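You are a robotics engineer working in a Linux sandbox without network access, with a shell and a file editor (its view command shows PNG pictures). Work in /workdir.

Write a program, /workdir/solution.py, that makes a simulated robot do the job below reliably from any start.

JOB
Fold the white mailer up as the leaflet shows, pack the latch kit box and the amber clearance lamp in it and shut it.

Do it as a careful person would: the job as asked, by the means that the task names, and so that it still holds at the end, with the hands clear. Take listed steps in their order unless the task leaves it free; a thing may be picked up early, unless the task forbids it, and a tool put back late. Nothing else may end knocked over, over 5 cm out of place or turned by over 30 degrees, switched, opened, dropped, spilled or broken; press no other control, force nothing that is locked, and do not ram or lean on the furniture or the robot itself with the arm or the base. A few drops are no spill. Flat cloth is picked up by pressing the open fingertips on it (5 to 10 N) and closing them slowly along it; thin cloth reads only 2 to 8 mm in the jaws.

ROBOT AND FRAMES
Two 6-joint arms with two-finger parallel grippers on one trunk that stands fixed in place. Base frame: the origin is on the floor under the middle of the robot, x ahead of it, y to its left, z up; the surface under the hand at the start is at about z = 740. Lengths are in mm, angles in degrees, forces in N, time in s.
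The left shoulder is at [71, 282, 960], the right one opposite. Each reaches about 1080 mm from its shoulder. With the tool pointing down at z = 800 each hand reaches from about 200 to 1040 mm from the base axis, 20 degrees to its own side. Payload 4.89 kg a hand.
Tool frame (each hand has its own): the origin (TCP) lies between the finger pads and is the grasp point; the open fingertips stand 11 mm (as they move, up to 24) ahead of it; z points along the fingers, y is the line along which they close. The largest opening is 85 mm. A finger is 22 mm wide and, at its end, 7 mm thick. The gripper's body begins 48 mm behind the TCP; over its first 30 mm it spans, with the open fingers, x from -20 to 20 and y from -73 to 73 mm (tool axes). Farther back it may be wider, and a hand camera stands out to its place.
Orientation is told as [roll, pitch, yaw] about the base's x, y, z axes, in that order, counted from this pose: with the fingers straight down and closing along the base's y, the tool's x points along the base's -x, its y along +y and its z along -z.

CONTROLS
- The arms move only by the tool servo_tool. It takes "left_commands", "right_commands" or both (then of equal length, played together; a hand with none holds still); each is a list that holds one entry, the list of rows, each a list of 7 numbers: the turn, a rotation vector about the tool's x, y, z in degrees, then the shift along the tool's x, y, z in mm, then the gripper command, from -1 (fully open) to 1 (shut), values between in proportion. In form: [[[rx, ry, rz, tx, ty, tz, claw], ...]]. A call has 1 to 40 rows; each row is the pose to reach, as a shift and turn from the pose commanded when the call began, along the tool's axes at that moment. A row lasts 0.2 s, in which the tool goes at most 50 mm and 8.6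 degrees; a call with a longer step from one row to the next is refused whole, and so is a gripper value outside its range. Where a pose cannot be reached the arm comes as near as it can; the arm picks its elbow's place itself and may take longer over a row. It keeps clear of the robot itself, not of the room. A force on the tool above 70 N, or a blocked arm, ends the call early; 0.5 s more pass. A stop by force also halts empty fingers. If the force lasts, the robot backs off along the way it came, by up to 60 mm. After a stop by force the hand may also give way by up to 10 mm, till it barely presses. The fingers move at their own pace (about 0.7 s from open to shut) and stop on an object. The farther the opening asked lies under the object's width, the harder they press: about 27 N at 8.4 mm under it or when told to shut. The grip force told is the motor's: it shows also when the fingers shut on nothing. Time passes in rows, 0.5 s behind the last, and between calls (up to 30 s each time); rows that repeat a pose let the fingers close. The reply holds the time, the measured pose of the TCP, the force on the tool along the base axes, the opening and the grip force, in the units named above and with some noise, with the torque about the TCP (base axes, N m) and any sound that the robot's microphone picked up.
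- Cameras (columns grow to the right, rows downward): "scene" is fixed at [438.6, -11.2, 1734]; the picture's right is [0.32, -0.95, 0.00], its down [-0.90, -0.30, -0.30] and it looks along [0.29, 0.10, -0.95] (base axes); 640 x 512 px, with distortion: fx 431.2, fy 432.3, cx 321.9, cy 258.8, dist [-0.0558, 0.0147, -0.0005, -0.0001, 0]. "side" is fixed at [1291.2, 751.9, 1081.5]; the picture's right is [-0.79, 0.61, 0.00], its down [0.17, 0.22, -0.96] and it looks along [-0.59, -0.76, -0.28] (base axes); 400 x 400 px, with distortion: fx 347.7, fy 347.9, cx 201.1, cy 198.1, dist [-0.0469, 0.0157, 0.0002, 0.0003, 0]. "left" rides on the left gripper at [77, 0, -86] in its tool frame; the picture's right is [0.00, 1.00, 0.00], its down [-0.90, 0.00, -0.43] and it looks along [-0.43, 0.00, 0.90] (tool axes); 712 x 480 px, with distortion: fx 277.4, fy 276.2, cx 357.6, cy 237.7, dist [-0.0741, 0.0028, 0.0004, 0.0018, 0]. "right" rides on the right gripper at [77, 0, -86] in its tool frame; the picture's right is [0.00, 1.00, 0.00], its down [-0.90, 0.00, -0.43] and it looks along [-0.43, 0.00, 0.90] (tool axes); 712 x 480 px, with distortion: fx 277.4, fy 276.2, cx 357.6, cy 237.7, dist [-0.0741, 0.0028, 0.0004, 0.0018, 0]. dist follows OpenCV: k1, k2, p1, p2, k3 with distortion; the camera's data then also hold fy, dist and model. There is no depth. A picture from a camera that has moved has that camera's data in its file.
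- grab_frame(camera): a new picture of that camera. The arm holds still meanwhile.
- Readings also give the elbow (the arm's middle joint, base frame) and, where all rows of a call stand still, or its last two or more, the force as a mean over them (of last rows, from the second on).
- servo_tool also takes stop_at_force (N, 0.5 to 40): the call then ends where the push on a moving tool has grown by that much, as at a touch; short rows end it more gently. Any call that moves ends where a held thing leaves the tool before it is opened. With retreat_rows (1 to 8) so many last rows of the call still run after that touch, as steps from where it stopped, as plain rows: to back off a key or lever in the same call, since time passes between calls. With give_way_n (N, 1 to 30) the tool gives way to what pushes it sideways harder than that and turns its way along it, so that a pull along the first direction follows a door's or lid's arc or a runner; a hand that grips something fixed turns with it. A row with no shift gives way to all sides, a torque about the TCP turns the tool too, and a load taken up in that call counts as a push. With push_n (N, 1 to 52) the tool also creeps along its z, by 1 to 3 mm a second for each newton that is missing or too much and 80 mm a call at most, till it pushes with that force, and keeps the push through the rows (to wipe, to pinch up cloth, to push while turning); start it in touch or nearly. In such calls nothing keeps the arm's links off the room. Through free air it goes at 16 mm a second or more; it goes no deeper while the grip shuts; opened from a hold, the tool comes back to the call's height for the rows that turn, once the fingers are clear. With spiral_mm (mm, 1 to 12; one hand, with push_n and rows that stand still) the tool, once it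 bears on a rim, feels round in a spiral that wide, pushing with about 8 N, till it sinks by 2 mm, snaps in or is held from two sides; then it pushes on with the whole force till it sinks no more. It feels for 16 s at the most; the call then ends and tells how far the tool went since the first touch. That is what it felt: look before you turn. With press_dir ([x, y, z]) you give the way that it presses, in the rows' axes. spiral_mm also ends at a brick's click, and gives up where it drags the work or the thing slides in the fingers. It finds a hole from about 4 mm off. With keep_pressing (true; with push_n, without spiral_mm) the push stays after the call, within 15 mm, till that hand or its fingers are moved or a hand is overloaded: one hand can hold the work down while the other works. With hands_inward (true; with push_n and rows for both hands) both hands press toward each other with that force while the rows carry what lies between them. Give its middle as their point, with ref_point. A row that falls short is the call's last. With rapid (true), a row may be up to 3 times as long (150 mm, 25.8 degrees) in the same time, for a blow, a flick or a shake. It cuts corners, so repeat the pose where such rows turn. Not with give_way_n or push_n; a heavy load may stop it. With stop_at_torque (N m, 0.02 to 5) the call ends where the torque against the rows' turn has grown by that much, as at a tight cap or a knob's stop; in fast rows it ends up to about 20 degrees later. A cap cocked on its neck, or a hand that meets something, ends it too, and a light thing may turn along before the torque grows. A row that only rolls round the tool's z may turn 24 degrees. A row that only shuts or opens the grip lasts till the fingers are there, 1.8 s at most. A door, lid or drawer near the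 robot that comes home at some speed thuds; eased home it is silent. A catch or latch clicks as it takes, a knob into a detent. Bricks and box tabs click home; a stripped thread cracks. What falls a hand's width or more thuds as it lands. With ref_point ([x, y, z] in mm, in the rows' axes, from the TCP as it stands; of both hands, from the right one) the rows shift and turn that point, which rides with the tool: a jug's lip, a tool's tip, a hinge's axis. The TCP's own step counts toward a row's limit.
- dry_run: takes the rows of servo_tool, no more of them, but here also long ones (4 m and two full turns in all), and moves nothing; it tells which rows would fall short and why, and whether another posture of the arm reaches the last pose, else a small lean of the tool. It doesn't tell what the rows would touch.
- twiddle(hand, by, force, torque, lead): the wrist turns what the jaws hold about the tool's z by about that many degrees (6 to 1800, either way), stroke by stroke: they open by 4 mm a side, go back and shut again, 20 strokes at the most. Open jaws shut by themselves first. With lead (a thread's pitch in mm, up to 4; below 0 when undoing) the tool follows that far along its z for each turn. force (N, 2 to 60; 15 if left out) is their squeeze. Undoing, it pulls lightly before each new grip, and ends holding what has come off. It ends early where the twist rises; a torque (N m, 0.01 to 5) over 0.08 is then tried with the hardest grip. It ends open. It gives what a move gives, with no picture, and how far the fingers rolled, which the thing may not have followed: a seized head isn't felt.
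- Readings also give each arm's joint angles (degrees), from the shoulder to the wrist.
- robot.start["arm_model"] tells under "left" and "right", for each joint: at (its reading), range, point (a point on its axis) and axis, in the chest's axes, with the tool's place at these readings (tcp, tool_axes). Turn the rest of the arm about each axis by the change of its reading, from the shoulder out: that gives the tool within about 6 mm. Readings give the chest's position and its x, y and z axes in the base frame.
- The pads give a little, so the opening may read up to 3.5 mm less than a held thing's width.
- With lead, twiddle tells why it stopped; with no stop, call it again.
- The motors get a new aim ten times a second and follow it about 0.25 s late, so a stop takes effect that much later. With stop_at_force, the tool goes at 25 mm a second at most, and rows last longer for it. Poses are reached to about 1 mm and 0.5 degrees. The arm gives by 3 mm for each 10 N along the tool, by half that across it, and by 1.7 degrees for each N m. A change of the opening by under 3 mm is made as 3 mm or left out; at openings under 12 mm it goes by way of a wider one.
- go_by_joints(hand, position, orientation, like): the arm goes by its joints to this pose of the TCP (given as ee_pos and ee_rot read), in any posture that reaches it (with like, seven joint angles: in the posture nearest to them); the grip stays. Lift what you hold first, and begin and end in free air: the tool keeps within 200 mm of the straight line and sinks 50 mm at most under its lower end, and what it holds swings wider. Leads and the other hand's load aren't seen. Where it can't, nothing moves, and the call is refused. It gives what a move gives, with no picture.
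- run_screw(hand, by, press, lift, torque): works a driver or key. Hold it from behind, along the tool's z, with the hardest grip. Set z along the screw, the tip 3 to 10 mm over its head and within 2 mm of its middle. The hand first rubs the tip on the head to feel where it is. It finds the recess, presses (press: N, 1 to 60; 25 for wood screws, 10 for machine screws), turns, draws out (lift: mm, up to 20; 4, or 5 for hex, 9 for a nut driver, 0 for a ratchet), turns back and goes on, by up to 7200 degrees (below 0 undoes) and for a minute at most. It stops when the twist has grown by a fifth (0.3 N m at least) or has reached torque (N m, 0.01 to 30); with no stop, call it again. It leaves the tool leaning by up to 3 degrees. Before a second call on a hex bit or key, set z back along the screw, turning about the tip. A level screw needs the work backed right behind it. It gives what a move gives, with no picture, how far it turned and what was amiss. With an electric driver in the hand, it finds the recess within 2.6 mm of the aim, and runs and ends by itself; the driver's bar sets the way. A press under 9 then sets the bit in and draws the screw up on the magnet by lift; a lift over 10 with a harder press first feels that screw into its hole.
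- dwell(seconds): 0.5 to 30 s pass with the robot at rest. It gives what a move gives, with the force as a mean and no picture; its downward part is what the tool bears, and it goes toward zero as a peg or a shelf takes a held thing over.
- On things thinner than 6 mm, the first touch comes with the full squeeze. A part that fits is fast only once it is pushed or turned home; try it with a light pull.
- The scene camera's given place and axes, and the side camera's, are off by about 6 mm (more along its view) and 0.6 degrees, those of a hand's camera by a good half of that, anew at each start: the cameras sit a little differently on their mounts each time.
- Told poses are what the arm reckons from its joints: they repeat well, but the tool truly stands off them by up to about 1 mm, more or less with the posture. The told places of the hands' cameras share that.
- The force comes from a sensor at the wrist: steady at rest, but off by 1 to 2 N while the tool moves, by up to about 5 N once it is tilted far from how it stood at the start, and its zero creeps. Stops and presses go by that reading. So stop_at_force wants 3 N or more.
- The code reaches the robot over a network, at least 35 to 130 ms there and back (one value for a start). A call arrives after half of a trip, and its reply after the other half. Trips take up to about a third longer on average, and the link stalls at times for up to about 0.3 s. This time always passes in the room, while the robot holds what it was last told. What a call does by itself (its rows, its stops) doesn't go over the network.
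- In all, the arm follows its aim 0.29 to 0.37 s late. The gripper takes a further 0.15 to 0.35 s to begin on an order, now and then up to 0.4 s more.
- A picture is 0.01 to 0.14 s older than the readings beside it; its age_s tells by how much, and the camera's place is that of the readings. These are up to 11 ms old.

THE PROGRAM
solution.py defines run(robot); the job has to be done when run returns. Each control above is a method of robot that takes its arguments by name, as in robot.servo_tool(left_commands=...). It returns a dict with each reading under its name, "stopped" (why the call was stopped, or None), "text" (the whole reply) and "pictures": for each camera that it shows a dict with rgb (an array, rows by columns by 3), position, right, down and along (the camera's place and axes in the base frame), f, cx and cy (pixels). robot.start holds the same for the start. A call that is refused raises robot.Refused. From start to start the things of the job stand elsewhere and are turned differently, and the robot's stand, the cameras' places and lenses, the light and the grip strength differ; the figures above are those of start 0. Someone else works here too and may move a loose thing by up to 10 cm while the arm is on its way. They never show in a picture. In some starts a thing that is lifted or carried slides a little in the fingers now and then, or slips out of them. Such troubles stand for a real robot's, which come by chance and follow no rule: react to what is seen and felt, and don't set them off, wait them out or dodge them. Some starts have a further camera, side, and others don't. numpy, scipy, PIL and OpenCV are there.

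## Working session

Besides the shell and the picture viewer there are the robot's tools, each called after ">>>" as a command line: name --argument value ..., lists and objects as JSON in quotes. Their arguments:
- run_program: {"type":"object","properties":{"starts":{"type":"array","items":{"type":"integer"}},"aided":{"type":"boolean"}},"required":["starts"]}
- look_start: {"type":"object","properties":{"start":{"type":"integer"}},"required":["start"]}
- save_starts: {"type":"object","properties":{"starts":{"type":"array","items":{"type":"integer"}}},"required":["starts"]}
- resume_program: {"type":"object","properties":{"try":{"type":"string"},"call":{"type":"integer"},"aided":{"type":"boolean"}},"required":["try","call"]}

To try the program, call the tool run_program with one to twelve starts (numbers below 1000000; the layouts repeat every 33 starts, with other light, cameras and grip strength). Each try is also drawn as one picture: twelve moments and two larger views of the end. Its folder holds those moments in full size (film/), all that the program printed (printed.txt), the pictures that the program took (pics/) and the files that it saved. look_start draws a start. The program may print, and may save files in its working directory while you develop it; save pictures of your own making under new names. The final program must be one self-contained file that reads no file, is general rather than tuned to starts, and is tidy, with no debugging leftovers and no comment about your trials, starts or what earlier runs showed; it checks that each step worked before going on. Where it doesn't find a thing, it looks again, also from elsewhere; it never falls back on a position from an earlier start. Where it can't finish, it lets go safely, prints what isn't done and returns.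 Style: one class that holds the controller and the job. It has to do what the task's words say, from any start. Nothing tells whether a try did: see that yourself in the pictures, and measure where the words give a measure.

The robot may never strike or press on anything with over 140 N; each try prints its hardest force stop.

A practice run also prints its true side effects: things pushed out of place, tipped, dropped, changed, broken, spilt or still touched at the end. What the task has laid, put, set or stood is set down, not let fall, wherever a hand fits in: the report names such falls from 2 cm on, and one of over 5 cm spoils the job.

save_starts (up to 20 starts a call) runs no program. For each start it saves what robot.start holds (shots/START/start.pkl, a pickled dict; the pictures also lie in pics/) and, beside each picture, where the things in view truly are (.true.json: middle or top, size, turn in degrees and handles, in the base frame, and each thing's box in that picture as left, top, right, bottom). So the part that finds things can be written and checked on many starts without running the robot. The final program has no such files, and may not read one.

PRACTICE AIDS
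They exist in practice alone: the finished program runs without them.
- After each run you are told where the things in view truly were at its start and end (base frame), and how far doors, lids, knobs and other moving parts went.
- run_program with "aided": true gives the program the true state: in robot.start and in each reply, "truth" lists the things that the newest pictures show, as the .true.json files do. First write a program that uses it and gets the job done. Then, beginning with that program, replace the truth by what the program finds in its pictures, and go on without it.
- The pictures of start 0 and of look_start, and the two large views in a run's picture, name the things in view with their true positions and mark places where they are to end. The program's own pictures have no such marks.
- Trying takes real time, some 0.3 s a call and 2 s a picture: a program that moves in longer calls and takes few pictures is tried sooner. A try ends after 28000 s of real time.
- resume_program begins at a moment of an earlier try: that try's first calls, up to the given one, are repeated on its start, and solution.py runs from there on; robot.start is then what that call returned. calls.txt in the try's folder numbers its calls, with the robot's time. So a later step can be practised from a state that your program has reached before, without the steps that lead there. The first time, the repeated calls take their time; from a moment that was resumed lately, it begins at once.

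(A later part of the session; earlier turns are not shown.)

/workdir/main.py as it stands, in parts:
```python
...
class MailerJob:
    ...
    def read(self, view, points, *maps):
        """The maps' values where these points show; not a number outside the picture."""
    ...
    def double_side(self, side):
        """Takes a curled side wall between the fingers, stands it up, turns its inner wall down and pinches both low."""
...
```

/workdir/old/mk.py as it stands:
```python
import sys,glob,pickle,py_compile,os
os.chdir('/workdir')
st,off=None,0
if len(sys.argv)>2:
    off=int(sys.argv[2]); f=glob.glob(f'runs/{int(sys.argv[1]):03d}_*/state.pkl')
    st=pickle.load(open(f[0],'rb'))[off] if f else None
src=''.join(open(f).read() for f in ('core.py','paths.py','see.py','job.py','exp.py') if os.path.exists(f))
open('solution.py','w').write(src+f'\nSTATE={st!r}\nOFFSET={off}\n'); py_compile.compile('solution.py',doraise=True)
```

```bash
cd /workdir; sed -n 830,1214p main.py; cat dev.py
```

```text
    def break_side(self, side):
        name = f'{HAND[side]} inner wall'
        self.hold(-side, 'astride' if side < 0 else 'inside')
        self._now('side 1', 'rin lin')
        self.break_crease(side, (225 * side, 0), X * side, 65, -Y, (self.folds[name], 58), 9)
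        self.withdraw(side, (self.pose(side)[0] * (side, 1, 1) + 45 * X,))
        return self.check(name, 23, 15, 55)

    def raise_side(self, side):
        """Stands the outer wall up from under the bent inner wall, and tips the inner wall over the ears."""
        def tilted(tilt):
            return rot(X, 5) @ aim(lean(tilt), -Y)

        self.hold(-side, 'astride' if side < 0 else 'ridge')
        crease, tip = FOOT + 69.8 * X, vec(206, -20, 7.5)
        for _ in range(3):
            self.work(side, (tip + vec(44, 0, 45), tilted(50)))
            self.work(side, (tip + 39 * X,), step=12, hold=1)
            self.work(side, (tip,), step=5, stop_at_force=12)
            self._log('under', 1)
            if not self.last['stopped']:
                break
            caught = self.pose(side)[0] * (side, 1, 1) - crease
            self.overbend(side, [(crease + rot(-Y, angle) @ caught,) for angle in span(0, 48, 6)], 5)
        else:
            raise RuntimeError('the finger does not get under the side wall')
        path = [against(*hinged(hinged(FOOT, X, angle, 69.8)[0], X, angle + 36, 42 + angle / 10), tilted(50))
                for angle in span(0, 64, 8)]
        self.overbend(side, path, 7)
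        path = [against(*hinged(FOOT, X, angle, 54), tilted(np.interp(angle, (60, 90), (56, 45))))
                for angle in span(21, 91, 7)]
        self.work(side, *path, step=12, hold=2)
        self._log('outer', 1)
        path = []
        for angle in span(0, 65, 9):
            root = hinged(FOOT + 63 * Z, X, 90 + angle, 6.9)[0]
            point, normal = hinged(root, X, 112 + angle, np.interp(angle, (0, 60), (4, 9)))
            path.append(against(point - 2 * normal, normal, tilted(np.interp(angle, (0, 60), (30, 0)))))
        self.work(side, *path, hold=2)
        self._log('top', 1)
        self.withdraw(side, *path[::-1], (vec(170, -20, 70),))
        self.folds.update({f'{HAND[side]} wall top': 28, f'{HAND[side]} inner wall': 25})
        return self.check(f'{HAND[side]} outer wall', 50, 38, 75)

    @staticmethod
    def astride(inner, outer, height, drop=0.):
        """The fingertips at these x, on either side of the right wall, with the outer one lower by `drop`."""
        axes = rot(X, 5) @ aim(lean(np.degrees(np.arctan2(drop, outer - inner))), -Y)
        return vec((inner + outer) / 2, -20, height - drop / 2), axes, np.hypot(outer - inner, drop)

    def double_side(self, side):
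        """Takes a curled side wall between the fingers, stands it up, turns its inner wall down and pinches both low."""
        tip, axes, gap = self.astride(50, 97, 66, 10)
        turns = [rot(Y, 90 - angle) for angle in span(self.folds[f'{HAND[side]} outer wall'] - 8, 90, 6)]
        path = [(FOOT + turn @ (tip - FOOT), turn @ axes, gap) for turn in turns]
        tip, axes, _ = path[0]
        self.work(side, (tip - 90 * axes[:, 2], axes, gap))
        self._log('before', 1)
        self.work(side, path[0], step=8, hold=1)
        self._log('caught', 1)
        self.work(side, *path, step=8, hold=1)
        self._log('up', 1)
        self.work(side, *[self.astride(*way) for way in ((50, 97, 46), (60, 96, 36), (66, 96, 12))], step=3, hold=2)
        self._log('down', 1)
        for _ in range(3):
            if self.opening(side) > self.gap[side] + 8:
                break
            self.work(side, self.astride(81, 95.5, 13), step=1)
            self.work(side, self.astride(90, 90, 14), hold=4)
            self._log('shut', 1)
            if self.opening(side) < 12:
                self.work(side, self.astride(90, 90, 12), self.astride(78, 102, 12), hold=2)
                self.withdraw(side, self.astride(78, 102, 100))
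                return
            self.work(side, self.astride(70, 96, 12), step=2, hold=2)
        self.grip(side, min(85, self.opening(side) + 14))
        self.withdraw(side, (vec(100, -20, 140),))

    def lock_side(self, side):
        """Rolls a side wall over the ears and presses its two tabs into the floor's slots, where they click."""
        name, locked = f'{HAND[side]} outer wall', {f'{HAND[side]} {name}': angle for name, angle in LOCKED.items()}
        sprung = {f'{HAND[side]} wall top': 50, f'{HAND[side]} inner wall': 44}
        self.hold(-side, 'astride' if side < 0 else 'ridge')
        self.clicks = 0
        self.double_side(side)
        self.folds.update(locked)
        if not self.check(name, 89.6, 80, 92, sprung):
            return False
        self.work(side, self.astride(86, 86, 110), self.astride(86, 86, 80))
        self.work(side, self.astride(86, 86, 70), step=5)
        self.press(side, 26, first=2.)
        if self.clicks < 2:
            self.press(side, 10, limit=5.)
        self._log('home', 1)
        self.withdraw(side, self.astride(86, 86, 100))
        if not self.check(name, 89.6, 80, 92, sprung) or self.clicks < 2:
            return False
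        self.folds.update(locked)
        self.locked |= set(locked)
        return self.locate()

    # ---------------------------------------------------------------- packing

    def grasp_axes(self, side, centre, along):
        """Tool axes for a grasp across a thing, pitched as for packing if that is in reach, else further."""
        home = unit((self.local(vec(60, -420 * side, 0)) - centre) * (1, 1, 0))
        along = along * np.sign(along @ home)
        aside = np.cross(Z, along) * np.sign(np.cross(Z, along) @ home)
        for pitch, roll in ((20, 0), (32, 0), (45, 0), (30, 10), (45, 12), (55, 20)):
            axes = aim(cos(roll) * (cos(pitch) * Z + sin(pitch) * along) + sin(roll) * aside, along)
            if self.reaches(side, (centre + 80 * Z, axes, 85), (centre + 7 * Z - 12 * home, axes, 70)):
                return axes, (pitch, roll) == (20, 0)
        raise RuntimeError('a thing lies out of reach')

    def pick(self, thing, seen):
        """Takes a thing off the bench and tells whether it is held as packing wants it."""
        side, width = THINGS[thing]['side'], THINGS[thing]['width']
        for _ in range(4):
            centre = seen[0]
            axes, handy = self.grasp_axes(side, *seen)
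            self.move(side, (centre + 80 * Z, axes, 85), hold=2)
            seen = self.spot(self.look(HAND[side]), thing, centre, 170, 1.) or self.find(thing)
            self._seen(thing, seen)
            if np.linalg.norm(seen[0] - centre) < 15 and np.linalg.norm(self.pose(side)[0][:2] - centre[:2]) < 5:
                break
        else:
            raise RuntimeError(f'the {thing} is not seen well enough')
        axes, handy = self.grasp_axes(side, *seen)
        tip = seen[0] + Z * (3 + sag(axes, width))
        self.move(side, (tip + 24 * Z, axes, width + 22))
        self.feel_to(side, tip)
        self.grip(side, width - 12)
        self._log('grip')
        if abs(self.opening(side) - width) > 7:
            raise RuntimeError(f'the {thing} is not between the fingers')
        self.carrying = thing
        self.shift(side, 25 * Z, step=12)
        return handy

    def set_down(self, thing, tip, clearance):
        side = THINGS[thing]['side']
        self.feel_to(side, tip - 5 * Z, 5, slack=20)
        self._log('down')
        self.carrying = None
        self.grip(side, THINGS[thing]['width'] + clearance)

    def lay_down(self, thing, place):
        """Sets a thing on the bench, pointing at the arm that has it."""
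        side = THINGS[thing]['side']
        tip, axes, _ = self.pose(side)
        home = self.local(vec(60, -420 * side, 0)) - place
        level = np.cross(axes[:, 1], Z) * np.sign(np.cross(axes[:, 1], Z) @ axes[:, 0])
        turn = np.degrees(np.arctan2(np.cross(level, home)[2], level @ home))
        self.move(side, (place + tip[2] * Z, rot(Z, turn) @ axes), step=25)
        self.set_down(thing, place + (tip[2] - 25) * Z, 22)
        self.shift(side, 90 * Z)

    def look_in(self, thing):
        """The middle of a thing that lies on the mailer's floor, or None."""
        side = THINGS[thing]['side']
        self.move(side, (vec(THINGS[thing]['slot'], -22, 170), aim(Z, -Y), 85), hold=2)
        seen = self.spot(self.locate()[side > 0], thing, 0 * X, 100, 1., 2 * HALF_CARD)
        self._seen(thing, seen)
        self.withdraw(side)
        return seen[0] if seen else None

    def fetch(self, thing):
        """Brings a thing low over the bench and sets it down in the mailer. A far one is first laid nearer."""
        side, slot, gate, aside = (THINGS[thing][key] for key in ('side', 'slot', 'gate', 'aside'))
        seen = self.find(thing)
        self.work(side, (vec(260, -20, 140),))
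        if not self.pick(thing, seen):
            self.lay_down(thing, vec(*aside, 0))
            if not self.pick(thing, (vec(*aside, 0), self.pose(side)[1][:, 0] * (1, 1, 0))):
                raise RuntimeError(f'the {thing} is not held well')
        self.fetched.add(thing)
        x, y, z = self.pose(side)[0]
        self.move(side, (vec(side * max(side * x, side * gate[0]), y, z),), (vec(*gate, z), PACKING), step=25, hold=2)
        tip = self.pose(side)[0]
        held = self.spot(self.locate()[side > 0], thing, tip, 70, 1., tip[2] - 7)
        self._seen(thing, held)
        if not held or np.linalg.norm((held[0] - tip)[:2]) > 8:
            raise RuntimeError(f'the {thing} has shifted in the fingers')
        place = vec(slot, 3.5, 7 + 2 * HALF_CARD)
        self.move(side, (vec(*gate, 90),), (vec(gate[0], 0, 90),), (vec(slot, 0, 90),), (place + vec(0, -2, 72),), step=25)
        self.feel_to(side, place + 20 * Z, 5)
        self.set_down(thing, place, 7)
        self.move(side, (place + vec(0, -4, 30),), (vec(slot, -20, 100),))

    def pack(self, thing):
        """Packs a thing, unless it lies in the mailer already, and moves it clear of the wings' and the flap's way."""
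        side, berth = THINGS[thing]['side'], vec(THINGS[thing]['berth'], 4, 0)
        self.release()
        at = self.look_in(thing) if thing in self.fetched else None
        if at is None:
            self.fetch(thing)
            at = self.look_in(thing)
        if at is not None and (np.abs(at - berth) > (9, 7, 1)).any():
            self.hold(-side, 'ridge')
            top = at + Z * (18 + 2 * HALF_CARD + sag(PACKING))
            self.move(side, (at + vec(0, -15, 110), PACKING, 0), (top + 10 * Z,))
            self.press(side, 7, first=8.)
            self._log('on top')
            self.shift(side, 1.08 * (berth - at), step=5, hold=2)
            self._log('dragged')
            self.shift(side, vec(0, -20, 90))
            self.withdraw(side)
            self.release()
            at = self.look_in(thing)
        return at is not None and (np.abs(at - berth) <= (9, 7, 1)).all()

    # ---------------------------------------------------------------- shutting

    @staticmethod
    def wing_pose(angle):
        point = vec(82, 57.5, 114) + 44 * (cos(angle) * X - sin(angle) * Y)
        axes = rot(X, np.interp(angle, (30, 150), (0, 24))) @ aim(lean(20), -Y)
        return against(point, sin(angle) * X + cos(angle) * Y, axes)

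    def fold_wing(self, side):
        self.hold(-side, 'ridge')
        self._now('wing', 'lr'[side > 0] + 'wing')
        path = [self.wing_pose(angle) for angle in span(-15, 163, 10)]
        tip, axes = path[0]
        self.work(side, (vec(200, tip[1] + 10, 120), axes), (tip + 10 * Y,))
        self.overbend(side, path, 10)
        self.withdraw(side)
        return self.check(f'{HAND[side]} wing', 95, 87, 105)

    @staticmethod
    def flap_crease(lid):
        """The middle of the tuck flap's crease, with the lid turned forward from upright by `lid`."""
        return hinged(vec(0, 54, 64.4), Y, 90 + lid, 104.5)[0]

    @property
    def lid_lean(self):
        """How far the lid would be turned forward on an upright back wall, with the flap's crease where it is."""
        return self.folds['lid'] + 1.6 * (self.folds['back wall'] - 90)

    def check_flap(self, expected, least):
        """The tuck flap stands too high to be seen from the waiting pose, so the left hand looks at it from above."""
        self.work(-1, (vec(170, -10, 240), *READY[1:]), ALOFT, hold=3)
        bent = self.check('tuck flap', expected, least, 85)
        self._note('lean', self.lid_lean, self.folds['tuck flap'], self.T.get('lid', {}).get('now', 0) + 1.6 * (self.T.get('back wall', {}).get('now', 90) - 90))
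        self.withdraw(-1)
        return bent

    def twist_flap(self):
        """A push would only tip the lid, so the left hand pinches the tuck flap and twists it about its crease."""
        self.hold(1, 'ridge')
        self._now('flap', 'flap lid')
        path = []
        for angle in span(self.folds['tuck flap'], 88, 8):
            lid = self.lid_lean - (angle - self.folds['tuck flap']) / 8
            out = hinged(0, Y, 90 + lid + angle, 1.)[0]
            path.append((self.flap_crease(lid) + 35 * X + 26 * out, aim(out, X)))
        tip, axes = path[0]
        self.work(-1, (vec(170, -20, 255), axes), (tip - 60 * axes[:, 2], axes, 44))
        self.feel_to(-1, tip * (-1, 1, 1), 6)
        self.grip(-1, 0)
        self._log('pinched')
        self.overbend(-1, path, 5)
        self.grip(-1, 30)
        tip, axes = path[-5]
        self.work(-1, (tip - 50 * axes[:, 2],), (vec(170, -30, 220),))
        return self.check_flap(50, 38)

    def press_flap(self):
        """Bends the tuck flap further, with the flat of the fingertips on its edge, which leaves the lid upright."""
        self.hold(1, 'ridge')
        self._now('press', 'flap lid')
        lid, path = self.lid_lean, []
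        for angle in span(35, 120, 8):
            radius, behind = (58.5, 3) if lid + angle < 90 else (44.5, -11)
            point = hinged(self.flap_crease(lid), Y, 90 + lid + angle, radius)[0]
            path.append((point + vec(15, behind, HALF_CARD), aim(Z, -Y)))
        tip, axes = path[0]
        self.work(-1, (vec(150, -20, 250), axes), (tip + 25 * Z,))
        self.overbend(-1, path, len(path))
        self.work(-1, (tip + 25 * Z,))
        return self.check_flap(69, 60)

    def tuck_pose(self, lid, flap, radius, gap=None):
        """One fingertip on the tuck flap and, unless an opening is given, the other on the lid."""
        point, normal = hinged(self.flap_crease(lid), Y, 90 + lid + flap, radius)
        _, front, height = point + normal * HALF_CARD
        gap = gap or 54 - ((height - 64.4) * sin(lid) - HALF_CARD) / cos(lid) - front
        return vec(15, front + gap / 2, height), aim(Z, X), gap

    def reopen(self):
        """Lifts a half shut lid from under its flap and bends it back, so that it stands up again."""
        self._now('reopen', 'flap lid')
        axes, path = aim(lean(60, -90), X), []
        for lid in span(40, -42, 8):
            point, normal = hinged(vec(0, 54, 64.4), Y, 90 + lid, 85)
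            path.append(against(point, -normal, axes))
        self.work(-1, (vec(60, -150, 110), axes, 0), (vec(0, -140, 55),), (vec(0, -72, 55),), (vec(0, -64, 100),), step=20)
        self.overbend(-1, path, 6)
        self.work(-1, (vec(0, -60, 170),), (vec(150, -60, 200),))
        self.folds['lid'] = -5
        return self.check_flap(50, 38)

    def shut(self):
        """The fingers straddle the flap's crease: one bends the flap in past the front wall, the other lowers the lid."""
        self.release()
        self.hold(1, 'ridge')
        if self.folds['lid'] > 15 and not self.reopen() or self.folds['tuck flap'] < 60 and not self.press_flap():
            return False
        self._now('shut', 'flap lid')
        tip, axes, gap = self.tuck_pose(self.lid_lean, 48, 44, 60)
        self.work(-1, (vec(150, -20, 250), axes), (tip + 40 * Z, axes, gap))
        self.work(-1, *[self.tuck_pose(self.lid_lean, flap, 40, gap) for flap in span(48, 112, 10)], hold=2)
        self._log('down', 1)
        path = [self.tuck_pose(lid, 115, 26) for lid in span(0, 70, 4)]
        self.grip(-1, path[0][2])
        self._log('narrow', 1)
        (_, y, _), axes, gap = path[-1]
        self.work(-1, *path, (vec(15, y, 70),), (vec(15, y, 67),), step=4, hold=2)
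        self._log('in', 1)
        y += gap / 2 - 48
        self.work(-1, (vec(15, y + 3, 67), axes, 84), hold=3)
        self.work(-1, (vec(15, y, 62),), step=2, hold=2)
        self._log('low', 1)
        self.work(-1, (vec(15, y, 90),), (vec(18, -38, 90), axes, 0), hold=2)
        self.work(-1, (vec(18, -38, 68),), step=4)
        self.press(-1, 15)
        self._log('pressed', 1)
        self.withdraw(-1, (vec(18, -38, 110),))
        self.release()
        self.folds['tuck flap'] = 89
        return self.check('lid', 91, 85, 92, {'tuck flap': 43})

    # ---------------------------------------------------------------- the job

    def plan(self):
        """The steps in the leaflet's order; each tells whether it worked."""
        steps = [('choose a place', self.choose_place), ('lay the lamp aside', self.clear_lamp),
                 ('lay the blank ready', self.slide), ('check the cameras', self.calibrate),
                 ('raise the back wall', self.raise_back_wall), ('bend the front wall', self.break_front_wall),
                 ('raise the front wall', self.raise_front_wall)]
        steps += [(f'fold the {HAND[side]} {END[end]} ear', self.fold_ear, side, end)
                  for side in (1, -1) for end in (1, -1)]
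        steps += [(f'square the {END[end]} wall', self.square_wall, end) for end in END]
        for side, hand in HAND.items():
            steps += [(f'{verb} the {hand} wall', step, side)
                      for verb, step in (('bend', self.break_side), ('raise', self.raise_side), ('lock', self.lock_side))]
        steps += [(f'pack the {thing}', self.pack, thing) for thing in THINGS]
        steps += [(f'fold the {HAND[side]} wing', self.fold_wing, side) for side in (1, -1)]
        return steps + [('bend the tuck flap', self.twist_flap), ('fold the tuck flap', self.press_flap),
                        ('shut the lid', self.shut)]

    def safely(self, step, *arguments):
        """What a step returns, or False if it runs into trouble."""
        try:
            return step(*arguments)
        except (RuntimeError, self.robot.Refused) as trouble:
            print('Trouble:', trouble)
            self._trouble()
            self.troubled = True
            return False

    def attempt(self, step, *arguments):
        if self.troubled:
            self.leave()
            self.troubled = False
            if self.calibrated and self.safely(self.restore) is False:
                return False
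        return self.safely(step, *arguments)

    def run(self):
        steps = self.plan()
        for number, (what, *step) in enumerate(steps):
            self._step(what)
            if not any(self.attempt(*step) for _ in range(4)):
                print('Not done:', ', '.join(what for what, *_ in steps[number:]))
                break
        else:
            print('The mailer is folded, packed and shut.')
        self._step('END')
        self.leave()


def run(robot):
    MailerJob(robot).run()


import pickle, time, traceback
np.set_printoptions(precision=1, suppress=True, linewidth=200)
SHORT = lambda n: ''.join(w[0] for w in n.split()[:-1]).upper() + n.split()[-1]


class Dev(MailerJob):
    def __init__(self, robot):
        super().__init__(robot)
        self.states, self.T, self.log, self.npic = {}, {}, [], [0]
        if STATE: self.__dict__.update(pickle.loads(STATE))

    def plan(self):
        steps = super().plan(); names = [s[0] for s in steps]
        a = names.index(FIRST) if FIRST else 0
        return steps[a:names.index(LAST) + 1 if LAST else None]

    def run(self):
        super().run()
        pickle.dump(self.log, open('log.pkl', 'wb'))

    def attempt(self, step, *a):
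        self.tries = getattr(self, 'tries', 0) + 1
        if self.tries > TRIES: return False
        ok = super().attempt(step, *a)
        if not ok: print('  FAILED', step.__name__, a)
        return ok

    def leave(self):
        if LAST and self.ended: return
        super().leave()

    def _step(self, what):
        self.tries = 0; self.ended = what == 'END'
        n = self.robot._n - 1 + OFFSET
        keep = ('origin', 'yaw', 'wanted', 'sent', 'gap', 'folds', 'mounts', 'holding', 'carrying', 'goal', 'locked', 'calibrated', 'fetched', 'troubled')
        self.states[what] = self.states[n] = n, what, pickle.dumps({k: self.__dict__[k] for k in keep if k in self.__dict__})
        pickle.dump(self.states, open('state.pkl', 'wb')); pickle.dump(self.log, open('log.pkl', 'wb'))
        print(f'== {what} #{n} t={self.last.get("clock", 0):.0f}')

    def look(self, camera):
        grab = self.robot.grab_frame
        r = grab(camera=camera)
        self.T.update({t['name'].replace('white mailer ', '').replace('lid wing', 'wing'): t for t in r.get('truth', [])})
        class R: grab_frame = staticmethod(lambda camera: r)
        robot, self.robot = self.robot, R
        try: view = super().look(camera)
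        finally: self.robot = robot
        view['index'] = self.npic[0]; self.npic[0] += 1
        return view

    def true_frame(self):
        T = self.T
        A, B = ([(0, 0)], [T['white mailer']['centre'][:2]]) if 'white mailer' in T else ([], [])
        flat = lambda n: n in T and abs(T[n]['now']) < 2
        piv = {'front wall': (0, -53.9), 'back wall': (0, 53.9), 'left outer wall': (-93.4, 0), 'right outer wall': (93.4, 0)}
        for sd, k in (('left', -1), ('right', 1)):
            if flat(sd + ' outer wall'): piv[sd + ' wall top'] = (k * 156.3, 0); piv[sd + ' inner wall'] = (k * 163.2, 0)
            if flat('front wall'): piv[sd + ' front ear'] = (k * 89.8, -86.2)
            if flat('back wall'):
                piv[sd + ' back ear'] = (k * 89.8, 86.3); piv['lid'] = (0, 116.9)
        for n, p in piv.items():
            if n in T: A.append(p); B.append(T[n]['pivot'][:2])
        if len(A) < 2: return None
        A, B = np.array(A) @ [1, 1j], np.array(B) @ [1, 1j]
        r = np.sum((B - B.mean()) * np.conj(A - A.mean())); r /= abs(r); c = B.mean() - r * A.mean()
        return vec(c.real, c.imag, np.degrees(np.angle(r)))

    def fit(self, views, *a, **k):
        entry = dict(kind='fit', total=self.npic, views=[(v['index'], v['camera']) for v in views], origin=self.origin.copy(), yaw=self.yaw, folds=dict(self.folds),
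                     mounts={c: m.copy() for c, m in self.mounts.items()}, a=a, k=k, truth=self.true_frame(), angles={n: t['now'] for n, t in self.T.items() if 'now' in t})
        self.log.append(entry)
        return super().fit(views, *a, **k)

    def _fitted(self, folds, hits, misses, doubt, total):
        t = self.true_frame()
        err = '' if t is None else f'ERR {(self.origin - vec(*t[:2], 0))[:2] @ self.axes[:2, :2]} {(self.yaw - t[2] + 180) % 360 - 180:.1f}'
        if t is not None and not VERBOSE and np.linalg.norm(self.origin[:2] - t[:2]) < 1.5 and np.abs(total[:3]).max() < 2 and misses < 0.1 * hits: return
        print(f'   fit {self.origin[:2]} {self.yaw:.1f} moved {total[:3]} n {hits}/{misses} sd {doubt.max():.2f}', err)
        if np.abs(total[-18:]).max() > 0.1: print('   mounts', *[np.round(m, 2).tolist() for m in self.mounts.values()], self.origin[2])

    def locate(self, *a, **k):
        self.T = {}
        return super().locate(*a, **k)

    def survey(self):
        self.T = {}
        return super().survey()

    def check(self, name, expected, *a, **k):
        ok = super().check(name, expected, *a, **k)
        if not ok and LENIENT:
            print('   CHECK WOULD FAIL', name); self.folds[name] = self.T.get(name, {}).get('now', expected); return True
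        return ok

    def _scanned(self, name, angles, scores, lead):
        self.log.append(dict(kind='scan', name=name, scores=scores))
        print(f'   scan {name}: {angles[scores.argmax()]:.1f} lead {lead:.0f} true', self.T.get(name, {}).get('now'), self.angles())

    def angles(self):
        return ' '.join(f"{SHORT(n)}={t['now']:.0f}/{self.folds.get(n, 0):.0f}" for n, t in sorted(self.T.items()) if 'now' in t and (abs(t['now'] - self.folds.get(n, 0)) > 2.5))

    def _log(self, tag, look=0):
        extra = ''
        if look and LOOK:
            self.T = {}
            for cam in ('scene', 'side', 'left', 'right'):
                try: self.look(cam)
                except self.robot.Refused: pass
            extra = self.angles()
        print('  ', tag, *[f"{HAND[s][0]} {self.pose(s, True)[0]} F{self.force(s)} g{self.opening(s):.1f}" for s in HAND if np.linalg.norm(self.pose(s)[0] - mirror(s, READY[0])[0]) > 20], extra)

    def _note(self, *a):
        if not VERBOSE and a[0] in ('search', 'blob'): return
        print('  ', *[round(float(x), 1) if isinstance(x, (float, np.floating)) else x for x in a])

    def _seen(self, thing, seen):
        t = self.T.get(thing)
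        print('   seen', thing, seen and (seen[0][:2], round(np.degrees(np.arctan2(seen[1][1], seen[1][0])) % 180, 1)),
              'true', t and (self.local(vec(*t['centre'])), round((t['yaw'] - self.yaw) % 180, 1), t.get('tilt')))

    def _reply(self):
        stop = self.last['stopped']
        if stop and 'as was asked' not in stop: print('   !!', stop)
        for l in self.last['text'].split('\n'):
            if 'heard' in l or 'reach' in l: print('   **', l)

    def _trouble(self):
        print('   at', ' < '.join(f'{f.name}:{f.lineno}' for f in traceback.extract_tb(__import__('sys').exc_info()[2])[::-1]))
        self._log('trouble', 1)

    def _now(self, *a, **k): pass


def run(robot):
    global CAMS
    CAMS = list(robot.start['pictures']) if not OFFSET else ['side']
    import sys, io
    real = sys.stdout; sys.stdout = open('dev.txt', 'w', buffering=1)
    try: Dev(robot).run()
    finally:
        sys.stdout = real
        L = open('dev.txt').read().splitlines()
        print('\n'.join(l[:110] for l in L if l.startswith(('Trouble', '  FAILED', 'Not done', 'The mailer')))[:500])
```

```bash
cd /workdir; python3 - <<'E'
s=open('main.py').read()
s=s.replace("""        self.clicks = 0
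        self.double_side(side)""","""        if self.folds[name] < 80:
            self.clicks = 0
        self.double_side(side)""")
open('main.py','w').write(s)
d=open('dev.py').read()
d=d.replace("'fetched', 'troubled')","'fetched', 'troubled', 'clicks')")
open('dev.py','w').write(d)
E
cat fake.py | head -120; cat brief.sh; cat rolls.py
```

```text
"""Dry check: python3 fake.py layout [x y yaw] [from=prefix] [to=prefix] [-p panels] [-v]"""
import sys,pickle, model as M, numpy as np
from scipy.spatial import cKDTree
from kin import ARM
from geo import start,truth
exec(open('/workdir/main.py').read())
np.set_printoptions(precision=0,suppress=True,linewidth=200)
LEAF=pickle.load(open('/workdir/leaf.pkl','rb'))
class FR:
    Refused=ValueError
    def dwell(s,seconds): s.job.n+=seconds*5; return s.job.last
class Fake(MailerJob):
    def __init__(s,i,goal,panels=False,verbose=False,quiet=False):
        r=FR(); r.start=dict(start(i)); r.job=s; r.servo_tool=s.servo; r.dry_run=s.dry; MailerJob.__init__(s,r)
        T=truth(i); s.G=vec(*goal[:2],740),goal[2]; s.panels,s.verbose,s.quiet=panels,verbose,quiet
        s.true=vec(*T['white mailer']['centre'][:2],740),T['white mailer']['yaw']
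        s.things={k:[vec(*T[k]['centre'][:2],740),T[k]['yaw']] for k in THINGS}
        s.q={h:np.array(r.start[HAND[h]+'_joint angles'])[[0,1,3,4,5,6]] if len(r.start[HAND[h]+'_joint angles'])==7 else None for h in HAND}
        s.cur={h:(*s.wanted[h],85.) for h in HAND}; s.ign=set(); s.tag=None; s.n=0; s.all={}; s.reset()
        a,b=LEAF[i]; u=unit(b-a); d=vec(u[1],-u[0]); s.leaf=cKDTree([vec(*(a+(b-a)*p+d*151*q),740+256*q) for p in np.linspace(0,1,50) for q in np.linspace(0,1,36)])
    def reset(s): s.w={}; s.Q={h:[] for h in HAND}; s.call=0
    def flush(s):
        if s.tag and not s.quiet and (s.w or s.verbose):
            print(s.tag+':',' '.join(f'{k}:{d:.0f}@{i}' for k,(d,i) in s.w.items()))
            for h,Q in s.Q.items():
                if Q and s.verbose: Q=np.array(Q); print('     ',h,Q.min(0).round(),Q.max(0).round())
        for k,(d,i) in s.w.items():
            if d<s.all.get(k,(999,))[0]: s.all[k]=(round(d),s.tag)
        s.reset()
    def _step(s,what): s.flush(); s.tag=s.what=what; s.ign=set()
    def _now(s,tag,ign=''): s.flush(); s.tag=s.what+'/'+tag; s.ign=set(ign.split())
    def _log(s,tag,*a):
        if tag=='dragged': s.true=s.G
        if tag=='on top': s.things[KIT][0]=s.origin+s.axes@vec(-42,4,0)
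    T={}
    def _note(s,*a): pass
    _seen=_reply=_note
    def _trouble(s): import traceback; traceback.print_exc()
    def look(s,camera): return {}
    def measured(s,h): return s.cur[h][:2] if hasattr(s,'cur') else MailerJob.measured(s,h)
    def opening(s,h): return getattr(s,'width',0) or (s.cur[h][2] if hasattr(s,'cur') else 85)
    def press(s,h,n,way=-Z,**k): s.shift(h,way*(1 if way[2] else 5.5)); s.n+=20; s.clicks+=2; return True
    def feel_to(s,h,tip,*a,**k): s.move(h,(tip+(5*Z if k else 0),),step=5)
    def survey(s): s.stand(CLEAR); s.origin,s.yaw=s.true
    def choose_place(s): s.stand(CLEAR); s.stand(LOOKOUTS); s.survey(); s.goal=s.G; return True
    def fit(s,*a,**k): return True
    search=fit
    def locate(s,*a,**k): return [{}]*3
    def check(s,name,expected,*a,**k):
        s.folds[name]=expected
        if 'peek' in sys.argv:
            for h in HAND:
                if not s.holding or h!=s.holding[0]: s.work(h,PEEK); s.withdraw(h)
        return True
    def spot(s,view,thing,*a,**k):
        if s.carrying: return s.pose(THINGS[thing]['side'])[0]*(1,1,0),Y
        p,y=s.things[thing]; return s.local(p)*(1,1,0),vec(cos(y-s.yaw),sin(y-s.yaw),0)
    def pick(s,thing,seen):
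        s.width=THINGS[thing]['width']; s.skip=thing; r=MailerJob.pick(s,thing,seen); s.width=0
        if not r and not s.quiet: print('   unhandy',thing,s.pose(THINGS[thing]['side'])[1][:,2]*100)
        return r
    def set_down(s,thing,*a):
        MailerJob.set_down(s,thing,*a); tip,axes,_=s.pose(THINGS[thing]['side']); d=s.axes@np.cross(axes[:,1],Z)
        s.things[thing]=[s.origin+s.axes@(tip*(1,1,0)),np.degrees(np.arctan2(d[1],d[0]))]
    def low_(s,k,d,lim):
        if d<lim and d<s.w.get(k,(999,))[0]: s.w[k]=(d,f'{s.call}.{s.row_}')
    def target(s,h,r): p0,R0=s.sent[h]; return p0+R0@r[3:6],R0@Rotation.from_rotvec(r[:3],degrees=True).as_matrix(),(1-r[6])*42.5
    def dry(s,**k):
        bad=False
        for h in HAND:
            q=s.q[h]
            for r in k.get(HAND[h]+'_commands',[[]])[0]:
                q,e=ARM[HAND[h]].ik(*s.target(h,r)[:2],q); bad|=e>1 or q[2]<12 or abs(q[5])>175
        return {'text':'would fall short' if bad else ''}
    def servo(s,**k):
        s.call+=1; rows={h:k[HAND[h]+'_commands'][0] for h in HAND if HAND[h]+'_commands' in k}
        N=len(list(rows.values())[0]); s.n+=N+3; now=s.cur
        for i in range(N):
            s.row_=i
            for h in rows:
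                r=rows[h][i]; prev=rows[h][i-1] if i else [0]*7
                st=np.linalg.norm(np.subtract(r[3:6],prev[3:6])); s.low_('STEP',50-st,0)
                now[h]=s.target(h,r); n=HAND[h][0]
                s.q[h],e=ARM[HAND[h]].ik(*now[h][:2],s.q[h]); q=s.q[h]; s.Q[h].append(q); s.low_(n+'.REACH',-e,-1)
                s.low_(n+'.elbow',q[2],25); s.low_(n+'.j6',175-abs(q[5]),10); s.low_(n+'.j5',min(abs(q[4]),180-abs(q[4])),20)
            if i and all(rows[h][i]==rows[h][i-1] for h in rows): continue
            G={}; C={h:M.caps(HAND[h],s.q[h]) for h in HAND}
            for h in HAND:
                p,R,g=now[h]; n=HAND[h][0]; G[h]=np.vstack(list(M.grip(g).values()))[::6]@R.T+p+R[:,2]*ahead(g)
                if h not in rows: continue
                if s.panels:
                    for (a,b),d in M.clear(s.local(p+R[:,2]*ahead(g)),s.axes.T@R,g,s.folds,6).items():
                        if b not in s.ign and not (a=='pad' and b in('table','base')): s.low_(f'{n}.{a}-{b}',d,6)
                s.low_(n+'.armlow',min(min(a[2],b[2])-r-740 for a,b,r in C[h][1:4]),40)
                s.low_(n+'.LEAF',min(s.leaf.query(G[h][::8])[0].min(),*[s.leaf.query(np.linspace(a,b,8))[0].min()-r for a,b,r in C[h][1:]]),45)
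                for t,(c,y) in s.things.items():
                    if t!=getattr(s,'skip',0) and np.linalg.norm(c-s.G[0])>60:
                        Q=(G[h]-c)@rot(Z,y); s.low_(n+'.'+t[:5],np.linalg.norm(np.maximum(np.abs(Q)-(45,THINGS[t]['width']/2,18),0),axis=1).min(),15)
            s.low_('GRIPPERS',cKDTree(G[-1]).query(G[1],distance_upper_bound=30)[0].min(),25)
            s.low_('ARMS',min(M.segd(a,b,c,d)-r-r2 for a,b,r in C[-1] for c,d,r2 in C[1]),35)
        return {**s.last,'stopped':None,'text':''}
    def go(s,first=None,last=None):
        steps=s.plan(); names=[x[0] for x in steps]; f=lambda p:[n.startswith(p) for n in names].index(True)
        for what,step,*a in steps[:f(last)+1 if last else None]:
            s._step(what); s.skip=0; assert step(*a),what
        s._step('end'); s.leave(); s.flush(); return s
if __name__=='__main__':
    a=[x for x in sys.argv[1:] if '=' not in x and x not in('-p','-v','-q','peek')]; kw=dict(x.split('=') for x in sys.argv[1:] if '=' in x)
    s=Fake(int(a[0]),[float(x) for x in a[1:4]],'-p' in sys.argv,'-v' in sys.argv,'-q' in sys.argv).go(None,kw.get('to'))
    print(a,'seconds',round(s.n*.2),s.all if s.quiet else '')
#!/bin/bash
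# brief.sh dir: the unusual lines of a run
grep -v -E '^   (over|held|edge|arc|pressed|dragged|top|open|down|outer|in|low|pinched|grip) [lr-]|left the tool|^   edge|^   scan .*lead [1-9][0-9]' $1/dev.txt | cut -c1-${2:-150}
import sys,glob,re,pickle,numpy as np
for d in sorted(sum([glob.glob(f'runs/{int(r):03d}_*') for r in sys.argv[1:]],[])):
    try: L=open(d+'/dev.txt').read().split('== ')
    except: continue
    log=[e for e in pickle.load(open(d+'/log.pkl','rb')) if e['kind']=='fit']
    for b in L:
        m=re.match(r'lock the (\w+)',b)
        if not m: continue
        h=m[1][0]; b=b.split('FAILED')[0]; out=[]
        for l in b.splitlines():
            t=l.split()
            if t and t[0] in('down','shut','home'):
                x=re.search(h+r' \[([^\]]*)\] F\[([^\]]*)\] g(\S+)',l); p=np.array(x[1].split(),float); F=np.array(x[2].split(),float)
                out.append({'down':f'g{float(x[3]):.0f}','shut':f'g{float(x[3]):.0f} x{abs(p[0]):.1f} F{F[0]*np.sign(p[0]):+.0f}','home':f'z{p[2]:.1f} |'}[t[0]])
            if 'click' in l: out.append('CLICK'*l.count('click'))
        # angles just before
        A={}
        for e in log:
            a=e['angles']
            if a.get(m[1]+' outer wall',0)>5 or e['folds'][m[1]+' outer wall']>5: break
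            if e['folds'][m[1]+' inner wall']>5 or e['folds']['left front ear']>5: A.update(a)
        print(d[5:].replace('start',''),h,' '.join(f'{n}{A.get(k,0):.0f}' for n,k in(('F','front wall'),('B','back wall'),('fe',m[1]+' front ear'),('be',m[1]+' back ear'))),' '.join(out))
```

```bash
cd /workdir; timeout 550 python3 fake.py 5 650 0 -105 2>&1 | tail -60
```

```text
raise the back wall/back 1: l.armlow:32@12.0
bend the front wall/front 1: GRIPPERS:23@8.11
shut the lid/shut: GRIPPERS:17@4.35
['5', '650', '0', '-105'] seconds 838 
```

```bash
cd /workdir; cp main.py old/main_066.py; python3 mk.py tries=4
```

```text
(no output)
```

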